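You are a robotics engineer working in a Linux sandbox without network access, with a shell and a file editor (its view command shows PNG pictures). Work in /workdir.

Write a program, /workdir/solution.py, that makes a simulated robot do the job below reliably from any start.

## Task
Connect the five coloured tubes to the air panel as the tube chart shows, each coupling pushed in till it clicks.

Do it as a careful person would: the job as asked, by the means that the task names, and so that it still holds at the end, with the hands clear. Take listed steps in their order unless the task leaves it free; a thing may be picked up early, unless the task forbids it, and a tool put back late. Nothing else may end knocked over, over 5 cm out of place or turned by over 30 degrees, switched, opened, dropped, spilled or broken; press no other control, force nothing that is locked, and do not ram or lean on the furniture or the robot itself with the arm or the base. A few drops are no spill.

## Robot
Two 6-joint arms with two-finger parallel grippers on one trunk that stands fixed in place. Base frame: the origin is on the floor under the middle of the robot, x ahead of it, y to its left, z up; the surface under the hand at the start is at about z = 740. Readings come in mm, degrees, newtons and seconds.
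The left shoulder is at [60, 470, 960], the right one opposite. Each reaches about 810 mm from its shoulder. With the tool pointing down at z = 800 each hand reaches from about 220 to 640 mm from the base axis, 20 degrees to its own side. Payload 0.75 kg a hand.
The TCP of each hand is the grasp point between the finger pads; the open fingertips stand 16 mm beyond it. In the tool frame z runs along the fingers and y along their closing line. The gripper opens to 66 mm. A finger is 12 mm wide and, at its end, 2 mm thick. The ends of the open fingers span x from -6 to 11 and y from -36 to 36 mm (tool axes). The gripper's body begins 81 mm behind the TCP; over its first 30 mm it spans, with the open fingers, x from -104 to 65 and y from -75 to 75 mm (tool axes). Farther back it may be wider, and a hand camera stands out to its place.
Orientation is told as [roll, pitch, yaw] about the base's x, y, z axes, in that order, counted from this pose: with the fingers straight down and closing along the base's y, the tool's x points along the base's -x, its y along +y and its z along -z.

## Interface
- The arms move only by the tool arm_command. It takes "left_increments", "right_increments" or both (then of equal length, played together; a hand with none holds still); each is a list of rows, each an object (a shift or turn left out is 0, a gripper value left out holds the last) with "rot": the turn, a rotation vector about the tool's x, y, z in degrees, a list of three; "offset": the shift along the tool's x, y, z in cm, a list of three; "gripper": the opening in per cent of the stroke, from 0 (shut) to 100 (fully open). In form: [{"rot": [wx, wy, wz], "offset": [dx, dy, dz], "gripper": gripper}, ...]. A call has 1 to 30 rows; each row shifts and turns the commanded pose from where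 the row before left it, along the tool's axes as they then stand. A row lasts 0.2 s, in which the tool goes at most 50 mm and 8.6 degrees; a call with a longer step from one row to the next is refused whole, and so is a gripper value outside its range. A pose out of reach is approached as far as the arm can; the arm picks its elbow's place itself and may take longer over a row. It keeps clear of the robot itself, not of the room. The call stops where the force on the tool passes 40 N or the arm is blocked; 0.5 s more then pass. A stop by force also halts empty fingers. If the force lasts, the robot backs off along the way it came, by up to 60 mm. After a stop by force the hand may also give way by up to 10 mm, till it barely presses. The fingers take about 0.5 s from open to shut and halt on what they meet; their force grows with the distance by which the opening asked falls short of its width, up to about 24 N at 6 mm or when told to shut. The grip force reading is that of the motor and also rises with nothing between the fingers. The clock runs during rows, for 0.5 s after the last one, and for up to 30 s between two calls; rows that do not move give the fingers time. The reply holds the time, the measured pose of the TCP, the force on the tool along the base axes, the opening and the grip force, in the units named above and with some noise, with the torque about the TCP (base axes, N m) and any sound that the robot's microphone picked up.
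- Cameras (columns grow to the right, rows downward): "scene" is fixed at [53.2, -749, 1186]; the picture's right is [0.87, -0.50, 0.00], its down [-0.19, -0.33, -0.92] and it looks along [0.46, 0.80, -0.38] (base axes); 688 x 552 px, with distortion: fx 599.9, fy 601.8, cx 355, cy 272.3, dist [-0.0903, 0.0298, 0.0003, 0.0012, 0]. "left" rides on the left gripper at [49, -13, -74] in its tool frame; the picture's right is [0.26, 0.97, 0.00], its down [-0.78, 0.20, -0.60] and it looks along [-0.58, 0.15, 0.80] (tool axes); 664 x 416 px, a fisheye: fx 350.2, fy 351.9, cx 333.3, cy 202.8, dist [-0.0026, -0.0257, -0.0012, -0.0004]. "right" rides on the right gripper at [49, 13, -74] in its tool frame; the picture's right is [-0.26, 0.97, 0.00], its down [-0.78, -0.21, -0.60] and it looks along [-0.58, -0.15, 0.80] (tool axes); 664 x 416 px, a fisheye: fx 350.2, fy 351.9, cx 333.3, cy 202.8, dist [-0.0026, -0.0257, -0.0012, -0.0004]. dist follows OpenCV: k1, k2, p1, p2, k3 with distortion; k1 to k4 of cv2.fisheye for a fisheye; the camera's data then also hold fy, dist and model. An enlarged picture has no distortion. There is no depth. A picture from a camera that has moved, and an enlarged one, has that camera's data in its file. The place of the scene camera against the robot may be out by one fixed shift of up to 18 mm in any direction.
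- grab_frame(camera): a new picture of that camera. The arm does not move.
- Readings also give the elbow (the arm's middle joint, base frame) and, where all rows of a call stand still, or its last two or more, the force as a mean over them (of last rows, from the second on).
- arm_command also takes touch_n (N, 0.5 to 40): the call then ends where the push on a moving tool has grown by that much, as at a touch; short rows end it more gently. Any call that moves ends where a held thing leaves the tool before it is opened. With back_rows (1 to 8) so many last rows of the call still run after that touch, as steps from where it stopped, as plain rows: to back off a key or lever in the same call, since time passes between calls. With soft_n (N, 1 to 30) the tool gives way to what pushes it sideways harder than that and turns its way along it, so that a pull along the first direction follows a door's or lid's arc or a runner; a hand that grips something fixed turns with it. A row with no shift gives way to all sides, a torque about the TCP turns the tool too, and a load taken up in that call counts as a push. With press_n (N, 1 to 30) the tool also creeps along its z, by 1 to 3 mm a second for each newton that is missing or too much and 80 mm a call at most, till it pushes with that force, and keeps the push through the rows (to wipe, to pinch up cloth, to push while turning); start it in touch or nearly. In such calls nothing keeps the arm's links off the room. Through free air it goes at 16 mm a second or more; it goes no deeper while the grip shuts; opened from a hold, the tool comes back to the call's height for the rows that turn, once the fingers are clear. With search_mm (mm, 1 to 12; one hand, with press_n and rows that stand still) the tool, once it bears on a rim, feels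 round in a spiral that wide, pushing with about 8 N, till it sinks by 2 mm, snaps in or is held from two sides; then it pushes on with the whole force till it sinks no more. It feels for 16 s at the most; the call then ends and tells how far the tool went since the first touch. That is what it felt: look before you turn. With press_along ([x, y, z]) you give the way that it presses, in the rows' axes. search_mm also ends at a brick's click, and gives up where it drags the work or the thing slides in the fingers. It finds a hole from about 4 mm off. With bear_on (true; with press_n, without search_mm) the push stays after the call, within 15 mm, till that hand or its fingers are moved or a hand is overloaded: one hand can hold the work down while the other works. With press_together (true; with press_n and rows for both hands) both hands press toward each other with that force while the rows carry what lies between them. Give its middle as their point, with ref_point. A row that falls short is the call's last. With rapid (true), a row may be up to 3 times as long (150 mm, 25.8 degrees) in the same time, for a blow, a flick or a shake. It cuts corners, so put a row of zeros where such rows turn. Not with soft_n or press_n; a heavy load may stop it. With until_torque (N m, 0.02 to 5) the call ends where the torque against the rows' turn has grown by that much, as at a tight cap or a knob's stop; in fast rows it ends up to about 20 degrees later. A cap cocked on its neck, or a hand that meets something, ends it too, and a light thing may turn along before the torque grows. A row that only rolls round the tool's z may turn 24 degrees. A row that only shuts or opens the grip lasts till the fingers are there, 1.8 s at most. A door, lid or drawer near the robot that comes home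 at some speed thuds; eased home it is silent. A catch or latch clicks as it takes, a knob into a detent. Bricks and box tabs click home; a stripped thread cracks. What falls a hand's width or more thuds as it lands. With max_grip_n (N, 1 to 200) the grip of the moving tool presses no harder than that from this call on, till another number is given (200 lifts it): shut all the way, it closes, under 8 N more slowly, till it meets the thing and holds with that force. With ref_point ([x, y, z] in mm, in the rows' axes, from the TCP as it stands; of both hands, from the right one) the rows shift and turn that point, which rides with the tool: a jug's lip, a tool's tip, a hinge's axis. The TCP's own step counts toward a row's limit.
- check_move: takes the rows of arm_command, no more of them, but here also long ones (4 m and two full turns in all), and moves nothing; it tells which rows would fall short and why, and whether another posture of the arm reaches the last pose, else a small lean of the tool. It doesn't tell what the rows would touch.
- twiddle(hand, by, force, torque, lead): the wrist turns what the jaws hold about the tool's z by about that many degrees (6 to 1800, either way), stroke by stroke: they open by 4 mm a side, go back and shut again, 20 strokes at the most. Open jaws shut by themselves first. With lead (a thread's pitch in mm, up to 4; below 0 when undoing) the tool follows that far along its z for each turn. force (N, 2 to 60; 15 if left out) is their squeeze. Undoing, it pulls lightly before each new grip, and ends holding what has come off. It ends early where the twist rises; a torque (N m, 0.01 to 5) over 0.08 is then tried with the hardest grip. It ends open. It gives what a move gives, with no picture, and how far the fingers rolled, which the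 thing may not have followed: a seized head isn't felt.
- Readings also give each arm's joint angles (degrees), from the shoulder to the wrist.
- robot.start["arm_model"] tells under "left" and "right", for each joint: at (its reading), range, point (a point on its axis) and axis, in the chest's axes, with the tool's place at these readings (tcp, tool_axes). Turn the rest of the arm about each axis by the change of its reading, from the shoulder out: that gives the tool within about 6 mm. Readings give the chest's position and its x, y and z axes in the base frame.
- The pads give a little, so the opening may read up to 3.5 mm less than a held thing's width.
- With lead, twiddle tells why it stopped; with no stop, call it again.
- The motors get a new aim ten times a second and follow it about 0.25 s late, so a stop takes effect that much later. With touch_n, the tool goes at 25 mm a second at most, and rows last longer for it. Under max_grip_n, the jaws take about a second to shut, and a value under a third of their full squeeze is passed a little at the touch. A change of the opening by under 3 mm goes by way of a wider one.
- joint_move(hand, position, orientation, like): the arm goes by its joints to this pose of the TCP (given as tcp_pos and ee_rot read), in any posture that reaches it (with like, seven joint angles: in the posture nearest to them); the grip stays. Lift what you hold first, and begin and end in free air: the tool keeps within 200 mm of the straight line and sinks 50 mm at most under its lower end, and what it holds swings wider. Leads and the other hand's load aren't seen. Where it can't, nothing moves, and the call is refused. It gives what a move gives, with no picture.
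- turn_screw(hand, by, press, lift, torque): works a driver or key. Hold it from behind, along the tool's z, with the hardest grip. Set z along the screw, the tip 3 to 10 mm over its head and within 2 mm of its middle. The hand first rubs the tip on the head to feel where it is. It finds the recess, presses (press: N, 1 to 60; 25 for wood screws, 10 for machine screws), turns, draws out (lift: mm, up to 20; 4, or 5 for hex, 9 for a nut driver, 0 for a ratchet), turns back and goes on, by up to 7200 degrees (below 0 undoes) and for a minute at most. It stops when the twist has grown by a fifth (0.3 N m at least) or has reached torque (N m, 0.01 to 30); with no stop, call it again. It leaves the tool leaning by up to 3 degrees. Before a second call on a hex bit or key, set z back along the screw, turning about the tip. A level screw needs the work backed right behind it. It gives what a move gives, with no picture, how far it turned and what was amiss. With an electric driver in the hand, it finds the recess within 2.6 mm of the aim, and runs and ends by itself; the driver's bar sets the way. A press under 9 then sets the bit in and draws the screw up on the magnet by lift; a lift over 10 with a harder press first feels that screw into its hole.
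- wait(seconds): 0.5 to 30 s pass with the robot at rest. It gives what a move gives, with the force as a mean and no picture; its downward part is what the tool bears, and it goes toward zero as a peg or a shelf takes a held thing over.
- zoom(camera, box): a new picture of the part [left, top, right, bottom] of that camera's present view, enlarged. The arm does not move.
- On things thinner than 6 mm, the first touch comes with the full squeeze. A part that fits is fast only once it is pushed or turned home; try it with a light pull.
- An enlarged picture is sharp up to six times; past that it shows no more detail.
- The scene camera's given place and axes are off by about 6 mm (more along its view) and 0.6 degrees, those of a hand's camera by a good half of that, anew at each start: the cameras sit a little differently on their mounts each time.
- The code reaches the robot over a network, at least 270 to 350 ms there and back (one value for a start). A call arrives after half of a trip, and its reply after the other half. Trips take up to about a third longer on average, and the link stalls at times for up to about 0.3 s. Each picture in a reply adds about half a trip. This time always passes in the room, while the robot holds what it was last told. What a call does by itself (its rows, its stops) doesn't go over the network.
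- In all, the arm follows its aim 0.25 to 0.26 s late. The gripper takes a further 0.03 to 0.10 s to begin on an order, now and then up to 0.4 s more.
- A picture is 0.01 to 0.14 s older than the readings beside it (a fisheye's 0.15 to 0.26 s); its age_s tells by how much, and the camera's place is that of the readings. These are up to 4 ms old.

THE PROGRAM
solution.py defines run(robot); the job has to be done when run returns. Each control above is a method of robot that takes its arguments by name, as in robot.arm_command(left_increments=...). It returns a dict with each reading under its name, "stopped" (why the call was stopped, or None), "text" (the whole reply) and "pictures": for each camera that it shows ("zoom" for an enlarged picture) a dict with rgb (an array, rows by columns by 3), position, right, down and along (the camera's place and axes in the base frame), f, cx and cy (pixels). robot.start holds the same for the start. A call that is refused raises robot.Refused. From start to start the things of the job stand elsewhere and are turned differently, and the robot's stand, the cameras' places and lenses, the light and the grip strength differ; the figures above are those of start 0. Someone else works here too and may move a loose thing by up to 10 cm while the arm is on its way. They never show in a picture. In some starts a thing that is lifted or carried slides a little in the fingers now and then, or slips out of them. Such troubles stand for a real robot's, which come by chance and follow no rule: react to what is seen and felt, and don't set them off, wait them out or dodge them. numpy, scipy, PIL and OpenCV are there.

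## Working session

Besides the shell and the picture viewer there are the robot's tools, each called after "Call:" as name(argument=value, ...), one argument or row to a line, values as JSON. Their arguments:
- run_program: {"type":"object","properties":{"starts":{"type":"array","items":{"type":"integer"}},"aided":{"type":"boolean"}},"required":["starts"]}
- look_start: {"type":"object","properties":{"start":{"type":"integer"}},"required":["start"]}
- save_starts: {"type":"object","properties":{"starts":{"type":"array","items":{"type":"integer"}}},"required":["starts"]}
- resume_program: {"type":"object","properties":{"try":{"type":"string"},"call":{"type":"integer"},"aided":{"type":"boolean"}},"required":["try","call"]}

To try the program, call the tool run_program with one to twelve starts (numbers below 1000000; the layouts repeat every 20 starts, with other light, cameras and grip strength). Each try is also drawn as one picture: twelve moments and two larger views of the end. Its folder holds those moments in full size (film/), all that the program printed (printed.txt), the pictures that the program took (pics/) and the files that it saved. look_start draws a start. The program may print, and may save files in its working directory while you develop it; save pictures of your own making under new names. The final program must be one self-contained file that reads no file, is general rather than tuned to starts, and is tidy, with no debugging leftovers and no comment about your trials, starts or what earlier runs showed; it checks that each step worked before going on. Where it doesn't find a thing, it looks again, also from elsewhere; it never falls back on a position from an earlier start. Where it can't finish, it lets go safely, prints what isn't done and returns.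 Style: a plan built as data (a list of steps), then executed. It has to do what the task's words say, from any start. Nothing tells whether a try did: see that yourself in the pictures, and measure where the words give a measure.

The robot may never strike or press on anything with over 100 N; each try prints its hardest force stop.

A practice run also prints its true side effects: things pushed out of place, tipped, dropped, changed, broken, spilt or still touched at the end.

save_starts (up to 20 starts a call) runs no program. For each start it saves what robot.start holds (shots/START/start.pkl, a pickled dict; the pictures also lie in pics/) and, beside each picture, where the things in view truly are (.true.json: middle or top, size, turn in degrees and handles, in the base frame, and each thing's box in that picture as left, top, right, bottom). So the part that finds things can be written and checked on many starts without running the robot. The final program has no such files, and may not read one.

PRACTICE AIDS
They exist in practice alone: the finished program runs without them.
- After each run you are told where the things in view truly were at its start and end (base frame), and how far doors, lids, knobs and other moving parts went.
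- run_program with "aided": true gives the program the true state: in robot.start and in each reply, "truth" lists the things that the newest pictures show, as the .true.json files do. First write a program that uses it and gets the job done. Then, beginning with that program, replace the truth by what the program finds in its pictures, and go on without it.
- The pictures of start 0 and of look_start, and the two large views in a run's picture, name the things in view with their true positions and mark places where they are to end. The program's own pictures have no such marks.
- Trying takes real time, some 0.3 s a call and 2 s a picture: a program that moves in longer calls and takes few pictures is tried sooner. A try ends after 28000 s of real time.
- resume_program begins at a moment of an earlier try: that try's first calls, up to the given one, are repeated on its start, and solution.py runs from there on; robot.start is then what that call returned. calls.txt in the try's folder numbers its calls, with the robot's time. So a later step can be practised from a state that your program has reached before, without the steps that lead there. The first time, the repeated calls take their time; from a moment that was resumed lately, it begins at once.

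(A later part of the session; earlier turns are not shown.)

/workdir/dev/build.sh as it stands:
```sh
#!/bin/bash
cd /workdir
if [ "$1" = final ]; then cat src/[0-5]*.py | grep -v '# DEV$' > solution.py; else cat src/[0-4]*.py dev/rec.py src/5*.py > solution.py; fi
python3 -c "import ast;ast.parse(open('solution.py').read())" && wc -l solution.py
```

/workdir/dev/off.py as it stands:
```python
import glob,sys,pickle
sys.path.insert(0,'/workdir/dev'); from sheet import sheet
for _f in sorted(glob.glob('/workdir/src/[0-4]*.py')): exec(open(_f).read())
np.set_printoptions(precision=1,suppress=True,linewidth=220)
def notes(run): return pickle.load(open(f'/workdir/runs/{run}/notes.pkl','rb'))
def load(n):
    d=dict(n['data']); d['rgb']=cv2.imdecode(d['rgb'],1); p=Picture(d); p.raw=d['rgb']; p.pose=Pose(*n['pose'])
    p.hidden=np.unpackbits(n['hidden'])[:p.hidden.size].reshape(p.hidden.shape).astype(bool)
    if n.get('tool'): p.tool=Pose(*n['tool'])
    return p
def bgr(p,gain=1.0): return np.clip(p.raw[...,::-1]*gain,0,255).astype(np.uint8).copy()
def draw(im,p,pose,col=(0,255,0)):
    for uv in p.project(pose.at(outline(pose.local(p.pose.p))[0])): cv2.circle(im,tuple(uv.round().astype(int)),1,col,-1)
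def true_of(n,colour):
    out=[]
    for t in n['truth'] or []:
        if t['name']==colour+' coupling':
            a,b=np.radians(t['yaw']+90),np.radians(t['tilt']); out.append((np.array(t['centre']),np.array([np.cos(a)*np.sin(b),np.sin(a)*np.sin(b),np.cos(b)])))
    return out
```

```bash
cd /workdir && cat src/00_head.py src/30_coupling.py; cat dev/t25.py; sed -n 55,70p runs/029_start148/calls.txt | cut -c1-400
```

```text
"""Connect the five coloured tubes to the air panel as its tube chart shows.

The panel is found in the pictures and then serves as a calibration target for both arms and
their cameras. Each coupling is found on the table, gripped by its body, measured in the
fingers, lined up with its port and pushed in till it clicks. Lengths are in mm.
"""
import heapq
import math
from collections import Counter, namedtuple
from functools import cache, cached_property
from itertools import count, permutations, product

import cv2
import numpy as np
from scipy.spatial.transform import Rotation

# The panel's modules with their ports, from left to right, and the tube chart.
MODULES = [("DRYER", "IN", "OUT"), ("AIR", "OUT"), ("FILTER", "IN", "OUT"),
           ("MIXER", "IN", "OUT"), ("METER", "IN", "OUT"), ("COUNTER", "IN")]
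CHART = {"blue": ("AIR OUT", "DRYER IN"),
         "yellow": ("DRYER OUT", "FILTER IN"),
         "green": ("FILTER OUT", "METER IN"),
         "red": ("METER OUT", "MIXER IN"),
         "black": ("MIXER OUT", "COUNTER IN")}
PORTS = [f"{name} {way}" for name, *ways in MODULES for way in ways]

# The panel's own frame: origin on the table under the middle of its front, x into it, y left.
TABLE_Z = 740.0
PORT_PITCH, PORT_HEIGHT, RING_OUTER, RING_INNER = 55.0, 40.0, 10.4, 5.45
PANEL_HEIGHT, PANEL_DEPTH, PANEL_HALF = 68.2, 100.0, 296.0
BORDERS = PORT_PITCH * (len(PORTS) / 2 - np.cumsum([0] + [len(m) - 1 for m in MODULES]))
FRAME_GAP, FRAME_HEIGHTS, FRAME_ON_TOP, NAME_STRIP = 2.3, (19.4, 63.6), 4.0, (25.0, 47.2)

# A coupling along its axis, from its middle toward its nose: (from, radius, to, radius, coloured).
TIP, SHOULDER, BODY_RADIUS = 24.5, 11.5, 7.9
PROFILE = [(-60.0, 3.0, -24.5, 3.0, True), (-24.5, 4.1, -16.5, 4.75, False),
           (-16.5, 5.85, -13.3, BODY_RADIUS, True), (-13.3, BODY_RADIUS, 11.0, BODY_RADIUS, True),
           (11.0, BODY_RADIUS, SHOULDER, 7.4, True), (SHOULDER, 4.0, TIP, 4.0, False)]
SEATED, STANDOFF = 12.5, 55.0
# A tube's length between its couplings, and the width of the U that it springs into when loose.
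TUBE_LENGTH, U_WIDTH = 300.0, 80.0
# Bound for a port, a hanging tube touches down this far to its free end's side and is drawn open to that width.
LEAD, LANDING = 50.0, 135.0
# The hue and chroma of the coloured tubes.
TINTS = {"red": (2.0, 0.58), "yellow": (49.0, 0.62), "green": (132.0, 0.42), "blue": (219.0, 0.6)}

# A finger in the tool's axes, from its tip back: (z, front x, back x, inner y, outer y beside the opening).
FINGER = np.array([(16, -0.5, 9.5, 0, 1.5), (-32, -21, 22, 4.5, 21), (-46, -27, 28, 5.5, 21), (-60, -27, 28, 6, 21)])
PAD = np.array([4.3, 0.0, 8.0])
STROKE, NARROW = 66.0, 26.0
SIDES = {"left": 1, "right": -1}
# Heights of the hand: to carry a tethered end, to pass over the panel, and with a whole tube
# hanging from it, where its free end stands on the table and where it clears everything.
TETHERED_Z, CLEAR_Z, STANDING_Z, HANGING_Z = 815.0, 880.0, 975.0, 1070.0
X, Y, Z = np.eye(3)
DOWN = np.diag([-1.0, 1.0, -1.0])


class Setback(Exception):
    """A step did not work out; it may be tried anew."""


# ---------------------------------------------------------------- geometry

def unit(v):
    return v / (np.linalg.norm(v, axis=-1, keepdims=True) + 1e-12)


def turn(vector):
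    return cv2.Rodrigues(np.asarray(vector, float))[0]


def turn_of(matrix):
    return Rotation.from_matrix(matrix).as_rotvec()


def level(angle):
    return np.array([math.cos(angle), math.sin(angle), 0.0])


def heading(axis):
    return math.atan2(axis[1], axis[0])


class Pose(namedtuple("Pose", "p R")):
    """A place and three axes (the columns of R)."""

    def __matmul__(self, other):
        return Pose(self.at(other.p), self.R @ other.R)

    def at(self, local):
        return self.p + np.asarray(local, float) @ self.R.T

    def local(self, points):
        return (np.asarray(points, float) - self.p) @ self.R

    def inverse(self):
        return Pose(-self.p @ self.R, self.R.T)

    def shifted(self, by):
        return Pose(self.p + by, self.R)

    def at_height(self, z):
        return Pose(np.r_[self.p[:2], z], self.R)

    def moved(self, twist, pivot):
        R = turn(twist[3:])
        return Pose(pivot + R @ (self.p - pivot) + twist[:3], R @ self.R)

    def angle_to(self, other):
        return float(np.linalg.norm(turn_of(other.R @ self.R.T)))

    def toward(self, other, share):
        return Pose(self.p + share * (other.p - self.p), turn(share * turn_of(other.R @ self.R.T)) @ self.R)


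def along(place, axis):
    """The pose whose x runs along the axis and whose y is level."""
    left = unit(np.cross(Z, axis))
    return Pose(np.asarray(place, float), np.array([axis, left, np.cross(axis, left)]).T)


def tool_axes(lean, roll=0.0):
    """The hand over a level x axis: leaning back, then rolled about that axis (degrees)."""
    return turn(X * math.radians(roll)) @ turn(-Y * math.radians(lean)) @ DOWN


def ports_of(colour):
    return sorted(PORTS.index(name) for name in CHART[colour])


def colour_of(port):
    return next(colour for colour in CHART if port in ports_of(colour))


def port_place(port):
    return np.array([0.0, ((len(PORTS) - 1) / 2 - port) * PORT_PITCH, PORT_HEIGHT])


def cheapest(choices):
    """The (cost, thing) with the least cost; (inf, None) if there is none."""
    return min(choices, key=lambda choice: choice[0], default=(np.inf, None))


def lattice(*ranges):
    """All combinations of the values, one to a row."""
    return np.stack(np.meshgrid(*ranges, indexing="ij"), -1).reshape(-1, len(ranges)).astype(float)


def finger_at(z):
    return [np.interp(-z, -FINGER[:, 0], column) for column in FINGER.T[1:]]


def intrusion(points, opening):
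    """How deep points (tool axes) lie within the hand's outline; below 0 they are clear of it."""
    x, y, z = points.T
    front, back, _, outer = finger_at(z)
    front, back = np.where(z < -82, -112, front), np.where(z < -60, 62, back)
    half = np.where(z < -60, 75, opening / 2 + outer)
    return np.min([x - front, back - x, half - np.abs(y), FINGER[0, 0] - z], axis=0)


def fit(misses, x, sigma, weight=1.0, softs=(8, 4, 2, 2)):
    """Robust least squares with a prior of that spread about zero; gives x, its information, the misses."""
    prior = np.diag(1 / np.asarray(sigma, float) ** 2)
    for soft in softs:
        r = misses(x)
        J = np.array([(misses(x + d) - r) / d.max() for d in np.diag(sigma) / 100]).T
        w = weight / (1 + (r / soft) ** 2)
        information = J.T @ (J * w[:, None]) + prior
        x = x - np.linalg.solve(information, J.T @ (w * r) + prior @ x)
    return x, information, misses(x)


# ---------------------------------------------------------------- the couplings

Coupling = namedtuple("Coupling", "place axis score")

# Where a coupling shows its colour and where it doesn't: (spots along and across it, radius there, coloured, weight).
PATTERN = [(lattice((-11, -7, -3, 1, 5, 8), (-5.5, 0, 5.5)), BODY_RADIUS, True, 3.0),
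           (lattice((-21.5, -19.5), (-1.5, 0, 1.5)), 4.4, False, 1.5),
           (lattice((-27, -30, -33, -37), (0,)), 3.0, True, 2.0),
           (lattice((19, 22, 27, 33), (-1.5, 1.5)), 4.0, False, 1.5),
           (lattice((-10, -3, 4, 9), (-11, 11)), 0.0, False, 1.5),
           (lattice((-31, -25, 21, 26), (-7.5, 7.5)), 0.0, False, 1.0)]


def likeness(picture, colour, places, axes):
    """How well couplings of that colour at these places, pointing along these axes, match the picture: -1 to 1."""
    sight = picture.pose.p - places
    near = unit(sight - axes * (sight * axes).sum(1, keepdims=True))
    side = np.cross(axes, near)
    total = 0.0
    for at, radius, coloured, weight in PATTERN:
        rise = np.sqrt(np.maximum(radius ** 2 - at[:, 1:] ** 2, 0))
        points = places[:, None] + axes[:, None] * at[:, :1] + side[:, None] * at[:, 1:] + near[:, None] * rise
        agreement = np.nan_to_num(2 * sample(picture.colours[colour], picture.project(points)) - 1).mean(1)
        total = total + weight * (agreement if coloured else -agreement)
    return total / sum(group[3] for group in PATTERN)


def match(picture, colour, pose):
    return float(likeness(picture, colour, pose.p[None], pose.R[None, :, 0])[0])


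def shows_colour(eye, targets):
    """Whether the rays from the eye to the targets (a coupling's frame) first meet a coloured part."""
    depths = np.arange(-50, 50, 0.2)[:, None]
    points = targets[:, None] + unit(targets - eye)[:, None] * depths
    s, r = points[..., 0], np.hypot(points[..., 1], points[..., 2])
    hit = np.zeros(s.shape, int)
    for s0, r0, s1, r1, coloured in PROFILE:
        hit[(s >= s0) & (s < s1) & (r < r0 + (r1 - r0) * (s - s0) / (s1 - s0))] = 1 + coloured
    return hit[np.arange(len(hit)), (hit > 0).argmax(1)] == 2


def outline(eye):
    """The edges of a coupling's colour as seen from the eye: points, tangents, normals out of the colour."""
    facing, points, tangents = math.atan2(eye[2], eye[1]), [], []
    for s, radius in ((-24.5, 3.0), (-24.5, 4.1), (-16.5, 4.75), (-16.5, 5.85), (-13.3, BODY_RADIUS), (11.2, 7.8)):
        for angle in facing + np.linspace(0, 2 * np.pi, round(5 * radius), endpoint=False):
            out = Y * math.cos(angle) + Z * math.sin(angle)
            points.append(X * s + radius * out)
            tangents.append(np.cross(X, out))
    for s0, r0, s1, r1, _ in [(-31.0, 3.0, -24.5, 3.0, True)] + PROFILE[1:4]:
        slope = (r1 - r0) / (s1 - s0)
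        cosine = (r0 + slope * (eye[0] - s0)) / math.hypot(eye[1], eye[2])
        for angle in facing + math.acos(cosine) * np.array([-1, 1]) if abs(cosine) < 1 else ():
            out = Y * math.cos(angle) + Z * math.sin(angle)
            for s in np.arange(s0 + 1, s1 - 0.5, 1.3):
                points.append(X * s + (r0 + slope * (s - s0)) * out)
                tangents.append(unit(X + slope * out))
    points, tangents = np.array(points), np.array(tangents)
    normals = unit(np.cross(tangents, points - eye))
    inside, outside = (shows_colour(eye, points + side * 0.2 * normals) for side in (-1, 1))
    edge = inside != outside
    return points[edge], tangents[edge], (normals * np.where(inside, 1, -1)[:, None])[edge]


def refine_coupling(pictures, colour, guess, expected, sigma):
    """Fit a coupling's outline to the pictures, from a guess and with a prior about the expected pose.

    sigma: the prior's spread along the expected pose's x, y, z and about its y and z.
    Gives the pose (x toward the nose) and the share of the outline in view that was found."""
    def posed(x):
        return expected @ Pose(x[:3], turn([0, x[3], x[4]]))

    def misses(x):
        return np.concatenate([((picture.project(posed(x).at(points)) - targets) * across).sum(1) / noise
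                               for picture, points, targets, across, noise in edges])

    axis = guess.R[:, 0] @ expected.R
    swing = unit(np.cross(X, axis)) * math.acos(min(1, axis[0]))
    x = np.r_[expected.local(guess.p), swing[1:]]
    for stage, span in enumerate((3.0, 2.5, 2.0, 1.5, 1.0, 0.7, 0.7)):
        pose, edges, weights, in_view = posed(x), [], [], 0
        if stage % 3 == 0:
            outlines = [outline(pose.local(picture.pose.p)) for picture in pictures]
        for picture, (points, tangents, normals) in zip(pictures, outlines):
            profiles, uv, across, step, weight = cross_sections(
                picture, picture.colours["dark" if colour == "black" else colour], pose.at(points), tangents @ pose.R.T, normals @ pose.R.T)
            scale, response = picture.scale(pose.at(points)), fall(profiles)
            where, height = nearest_edges(response, step, span * scale)
            clear = np.isfinite(response[:, response.shape[1] // 2])
            use = clear & (height > 0.15)
            targets, noise = uv + across * (where * step)[:, None], span * np.maximum(0.25 * scale, 0.6)
            edges.append((picture, points[use], targets[use], across[use], noise[use]))
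            weights.append((weight * ramp(height, 0, 0.4))[use])
            in_view += clear.sum()
        if sum(map(len, weights)) < 12:
            return guess, 0.0
        x, _, r = fit(misses, x, sigma, np.concatenate(weights), (4, 2, 1.5))
    return posed(x), float((np.abs(r) < 2).sum() / max(in_view, 40))


def spot_couplings(picture, colour, panel):
    """The couplings of that colour that lie on the table in this picture, the likeliest first."""
    x, y = np.meshgrid(np.arange(-330, 120, 2.0), np.arange(-620, 620, 2.0), indexing="ij")
    grid = panel.at(np.stack([x, y, np.full(x.shape, BODY_RADIUS)], -1))
    seen = ((x < 0) | (np.abs(y) > PANEL_HALF)) & in_plain_view(picture, grid)
    top = np.nan_to_num(sample(picture.colours[colour], picture.project(grid))) * seen
    mass = cv2.filter2D(top, -1, disc(3) / disc(3).sum())
    blob = mass - 0.9 * cv2.blur(top, (21, 21))
    peaks = np.argwhere((blob == cv2.dilate(blob, np.ones((7, 7)))) & (mass > 0.55) & (blob > 0.25))
    steps = lattice(np.arange(-17.5, 15.1, 2.5), (-3, 0, 3), np.radians(np.arange(0, 360, 10)))
    axes = np.c_[np.cos(steps[:, 2]), np.sin(steps[:, 2]), np.zeros(len(steps))]
    shifts = axes * steps[:, :1] + np.cross(Z, axes) * steps[:, 1:2]
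    found = []
    for i, j in sorted(peaks, key=lambda at: -blob[tuple(at)])[:10]:
        scores = likeness(picture, colour, grid[i, j] + shifts, axes)
        best = scores.argmax()
        if scores[best] > 0.45:
            guess = along(grid[i, j] + shifts[best], axes[best])
            pose, share = refine_coupling([picture], colour, guess, guess, (5, 5, 2.0, 0.08, 0.2))
            score = match(picture, colour, pose)
            if score < scores[best] - 0.1:
                pose, score = guess, scores[best]
            found.append(Coupling(pose.p, pose.R[:, 0], 0.7 * score + 0.3 * share))
    return distinct(found)


def in_plain_view(picture, points):
    steep = unit(picture.pose.p - points)[..., 2] > 0.35
    return picture.shows(points) & steep & (picture.scale(points) > 0.55)


def distinct(couplings):
    kept = []
    for coupling in sorted(couplings, key=lambda c: -c.score):
        if all(np.linalg.norm(coupling.place - other.place) > (42 if coupling.axis @ other.axis < -0.8 else 13) for other in kept):
            kept.append(coupling)
    return kept


def triangulate(first, second, colour, coupling):
    """The pose of a coupling that the first picture shows, with its height and slope from the second."""
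    sight = unit(first.pose.p - coupling.place)
    steps = lattice(np.arange(-16, 70, 2.0), np.radians(np.arange(-40, 41, 5)))
    places = coupling.place + steps[:, :1] * sight
    axes = Rotation.from_rotvec(steps[:, 1:] * unit(np.cross(coupling.axis, sight))).apply(coupling.axis)
    scores = sum(likeness(picture, colour, places, axes) for picture in (first, second))
    scores -= 0.002 * np.abs(places[:, 2] - TABLE_Z - BODY_RADIUS) + 0.15 * np.abs(axes[:, 2])
    guess = along(places[scores.argmax()], axes[scores.argmax()])
    return refine_coupling([first, second], colour, guess, guess, (5, 5, 5, 0.15, 0.2))


def in_fingers(place, axis):
    """The pose (tool axes) of a coupling that the flat fingers have closed on."""
    axis = unit(axis * [1, 0, 1])
    return Pose(place * [1, 0, 1], np.array([axis, Y, np.cross(axis, Y)]).T)


def find_held(picture, colour, held):
    """Where the coupling sits in the fingers (tool axes), and the share of its outline that was found."""
    expected = picture.tool @ held
    steps = lattice(np.arange(-16, 16.1, 2), np.arange(-8, 6.1, 2), np.radians(np.arange(-40, 41, 5)))
    places = expected.at(steps[:, :1] * X + steps[:, 1:2] * Z)
    axes = (np.cos(steps[:, 2:]) * X + np.sin(steps[:, 2:]) * Z) @ expected.R.T
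    best = (likeness(picture, colour, places, axes) - np.abs(steps) @ [0.002, 0.01, 0.05]).argmax()
    moved = picture.tool @ in_fingers(picture.tool.local(places[best]), axes[best] @ picture.tool.R)
    fits = [refine_coupling([picture], colour, guess, guess, (4, 1.0, 2, 0.15, 0.02)) for guess in (expected, moved)]
    pose, share = fits[0] if fits[0][1] > fits[1][1] - 0.05 else fits[1]
    return picture.tool.inverse() @ pose, share


def clutter(picture, colour, own):
    """An image of the tubes and couplings, less the own one: a list of (point, radius) along it.

    The rest of the own tube counts for little, as it does no harm to brush it aside."""
    mask = np.ones(picture.hidden.shape, np.float32)
    for point, radius in own:
        cv2.circle(mask, tuple(picture.project(point).round().astype(int).tolist()), round(radius * picture.scale(point)), 0, -1)
    images = {name: picture.colours[name] * (mask if name == colour else 1) for name in CHART}
    black = np.nan_to_num(images["black"]) ** 2
    for operation, radius in ((cv2.MORPH_CLOSE, 1.2), (cv2.MORPH_OPEN, 1.7)):
        images["black"] = black = cv2.morphologyEx(black, operation, disc(round(radius * picture.scale(own[0][0]))))
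    clear = np.where(picture.hidden, np.nan, 0).astype(np.float32)
    return clear + np.max([(image > 0.5) * np.float32(0.1 if name == colour else 1) for name, image in images.items()], axis=0)


def crowding(views, tool, opening):
    """How much of other things (mm^3) lies where the fingers are to go, by all of the (picture, clutter) views."""
    points = lattice(np.arange(-22, 23, 2), np.arange(-31, 32, 2), np.arange(-35, 14, 2))
    points = points[intrusion(points, opening) > -1]
    filled = np.ones(len(points))
    for picture, image in views:
        filled = np.fmin(filled, sample(image, picture.project(tool.at(points))))
    beside = np.abs(points[:, 1])
    return float(8 * filled @ np.select([beside < BODY_RADIUS, beside < opening / 2 + 2], [1.0, 0.5], 0.1))


def bare_stretch(picture, panel, side):
    """How far out to that side the table shows nothing bulkier than a tube; None if it is not in view."""
    x, y = np.meshgrid(np.arange(-230, -20, 4.0), np.arange(330, 720, 4.0), indexing="ij")
    points = panel.at(np.stack([x, side * y, 0 * x], -1))
    pixels = sample(np.where(picture.hidden[..., None], np.nan, picture.rgb / picture.white()).astype(np.float32), picture.project(points))
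    seen = picture.shows(points) & np.isfinite(pixels[..., 0])
    odd = seen & ((pixels.max(2) < 0.5) | (np.ptp(pixels, axis=2) > 0.22))
    bulky = cv2.morphologyEx(odd.astype(np.uint8), cv2.MORPH_OPEN, disc(3), borderType=cv2.BORDER_CONSTANT, borderValue=0)
    return float(y[0, bulky.any(0)].min(initial=y.max())) if seen[:, 25:].mean() > 0.3 else None


def trace_tube(picture, colour, coupling):
    """Points 5 mm apart on a tube that lies on the table, from the coupling at that pose on."""
    start = coupling.at(-TIP * X) * [1, 1, 0] + Z * (TABLE_Z + 4)
    paths, angles, scores = start[None, None], np.array([heading(-coupling.R[:, 0])]), np.zeros(1)
    bends = np.radians([-18, -9, -4, 0, 4, 9, 18])
    for _ in range(33):
        angles = (angles[:, None] + bends).ravel()
        ways = np.c_[np.cos(angles), np.sin(angles), np.zeros(len(angles))]
        paths = np.repeat(paths, len(bends), axis=0)
        paths = np.concatenate([paths, paths[:, -1:] + 5 * ways[:, None]], axis=1)
        across = paths[:, -1:] + np.cross(Z, ways)[:, None] * np.array([-2, 0, 2])[:, None]
        on_tube = np.nan_to_num(sample(picture.colours[colour], picture.project(across))).mean(1)
        scores = (scores[:, None] - 2 * bends ** 2).ravel() + on_tube
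        keep = np.argsort(-scores)[:150]
        paths, angles, scores = paths[keep], angles[keep], scores[keep]
    return paths[0]


def crossings(picture, panel):
    """The (upper, lower) pairs of tubes that cross on the table: the upper cuts the lower one's colour in two."""
    def pieces(colour, least):
        mask = (steep & (sample(picture.colours[colour], pixels) > 0.5)).astype(np.uint8)
        _, labels, stats, _ = cv2.connectedComponentsWithStats(cv2.morphologyEx(mask, cv2.MORPH_OPEN, disc(1)))
        return [(labels == k).astype(np.uint8) for k in np.flatnonzero(stats[:, cv2.CC_STAT_AREA] > least)[1:]]

    grid = panel.at(lattice(np.arange(-300, 0), np.arange(-620, 620), [5])).reshape(300, -1, 3)
    pixels, steep = picture.project(grid), unit(picture.pose.p - grid)[..., 2] > 0.8
    tubes = {colour: sum(pieces(colour, 160)) for colour in CHART}
    cuts = {colour: sum(cv2.dilate(piece, disc(9)) for piece in pieces(colour, 60)) > 1 for colour in CHART}
    return {(upper, lower) for upper, lower in permutations(CHART, 2) if np.sum(tubes[upper] * cuts[lower]) > 40}
exec(open('dev/off.py').read())
ims=[]
for run,calls in eval(sys.argv[1]):
    N=[n for n in notes(run) if 'data' in n]
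    for c in calls:
        n=min(N,key=lambda n:abs(n['n']-c)); im=bgr(load(n)); im=cv2.resize(im,(round(im.shape[1]*330/im.shape[0]),330),interpolation=cv2.INTER_AREA)
        cv2.putText(im,f"{run[4:]} {n['n']} {n['tag']}",(5,20),0,0.6,(0,255,255),2); ims.append(im)
sheet(ims,int(sys.argv[2]) if len(sys.argv)>2 else 3)
55 107.8 s arm_command
56 109.6 s arm_command
57 110.0 s grab_frame
58 113.5 s arm_command
59 113.8 s zoom
60 115.9 s arm_command
61 116.2 s zoom
62 117.8 s arm_command
63 119.2 s arm_command
64 120.9 s arm_command
65 122.0 s arm_command
66 123.2 s arm_command
67 125.3 s arm_command
68 126.5 s arm_command
69 128.0 s arm_command
70 131.0 s arm_command
```

```bash
cd /workdir && python3 dev/t25.py "[('029_start148',[59,61,71,160,162,177])]" 3; sed -n 1,60p runs/029_start148/printed.txt; ls runs/029_start148
```

```text
red tube: the fingers did not close on the right thing
blue tube: clicked into DRYER IN
blue tube: clicked into AIR OUT
yellow tube: clicked into DRYER OUT
yellow tube: clicked into FILTER IN
green tube: clicked into FILTER OUT
green tube: clicked into METER IN
black tube: clicked into MIXER OUT
black tube: clicked into COUNTER IN
red tube: clicked into METER OUT
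red tube: clicked into MIXER IN
All five tubes are connected.
calls.txt
dbg.txt
film
film.png
notes.pkl
panel.pkl
pics
printed.txt
solution.py
```

View /workdir/v/a.png

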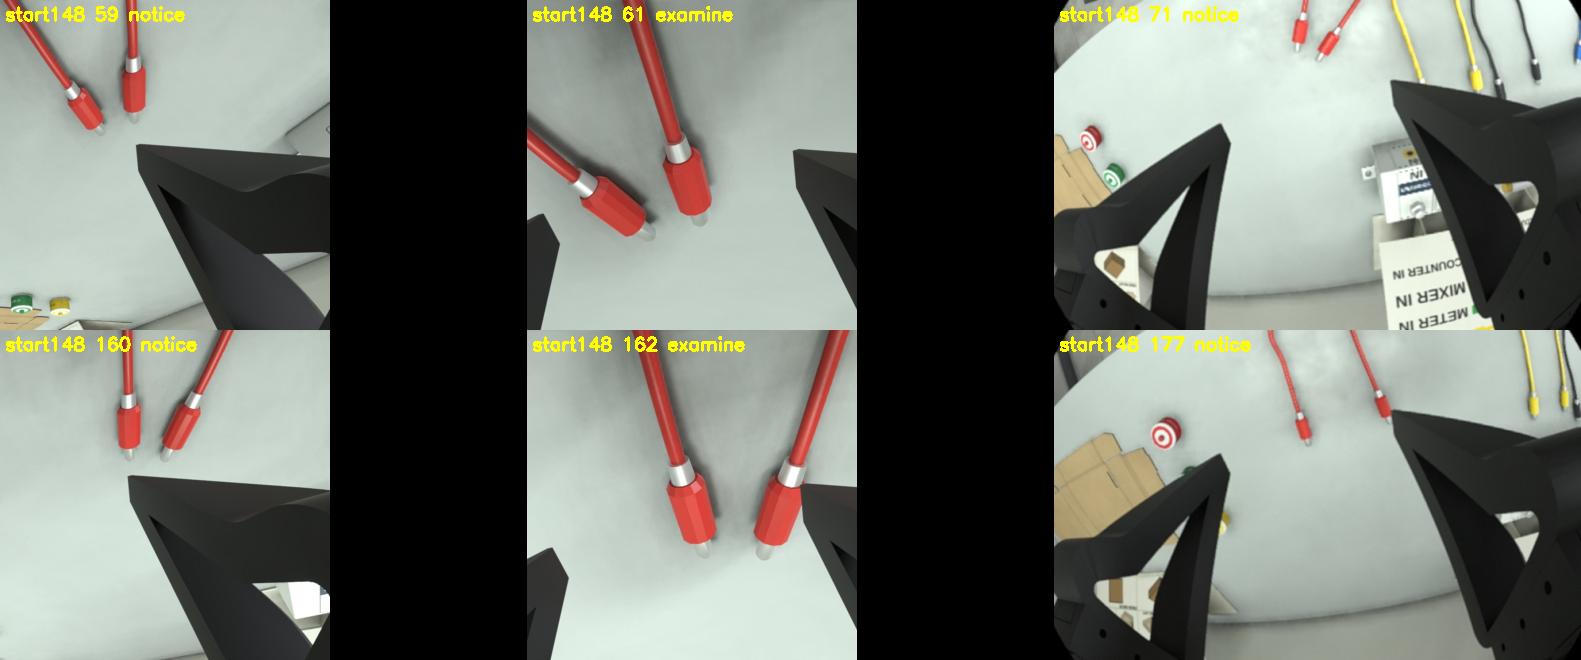

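```bash
cd /workdir && dev/build.sh final && cp solution.py dev/final_030.py && cp -r src dev/src_030 && grep -nE "dbg|note\(|DEV|truth|PUSH|open\(|pickle|traceback" solution.py; python3 -m pyflakes solution.py 2>&1 | head; python3 -c "import solution; print('ok')"; wc solution.py; rm -rf __pycache__; sed -n 1,30p solution.py; python3 - <<'E'
print([ (s, s%20) for s in [100200+21*k for k in range(20)]])
E
```

```text
1743 solution.py
python3.13: No module named pyflakes
ok
 1743 11179 91279 solution.py
"""Connect the five coloured tubes to the air panel as its tube chart shows.

The panel is found in the pictures and then serves as a calibration target for both arms and
their cameras. Each coupling is found on the table, gripped by its body, measured in the
fingers, lined up with its port and pushed in till it clicks. Lengths are in mm.
"""
import heapq
import math
from collections import Counter, namedtuple
from functools import cache, cached_property
from itertools import count, permutations, product

import cv2
import numpy as np
from scipy.spatial.transform import Rotation

# The panel's modules with their ports, from left to right, and the tube chart.
MODULES = [("DRYER", "IN", "OUT"), ("AIR", "OUT"), ("FILTER", "IN", "OUT"),
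           ("MIXER", "IN", "OUT"), ("METER", "IN", "OUT"), ("COUNTER", "IN")]
CHART = {"blue": ("AIR OUT", "DRYER IN"),
         "yellow": ("DRYER OUT", "FILTER IN"),
         "green": ("FILTER OUT", "METER IN"),
         "red": ("METER OUT", "MIXER IN"),
         "black": ("MIXER OUT", "COUNTER IN")}
PORTS = [f"{name} {way}" for name, *ways in MODULES for way in ways]

# The panel's own frame: origin on the table under the middle of its front, x into it, y left.
TABLE_Z = 740.0
PORT_PITCH, PORT_HEIGHT, RING_OUTER, RING_INNER = 55.0, 40.0, 10.4, 5.45
PANEL_HEIGHT, PANEL_DEPTH, PANEL_HALF = 68.2, 100.0, 296.0
[(100200, 0), (100221, 1), (100242, 2), (100263, 3), (100284, 4), (100305, 5), (100326, 6), (100347, 7), (100368, 8), (100389, 9), (100410, 10), (100431, 11), (100452, 12), (100473, 13), (100494, 14), (100515, 15), (100536, 16), (100557, 17), (100578, 18), (100599, 19)]
```

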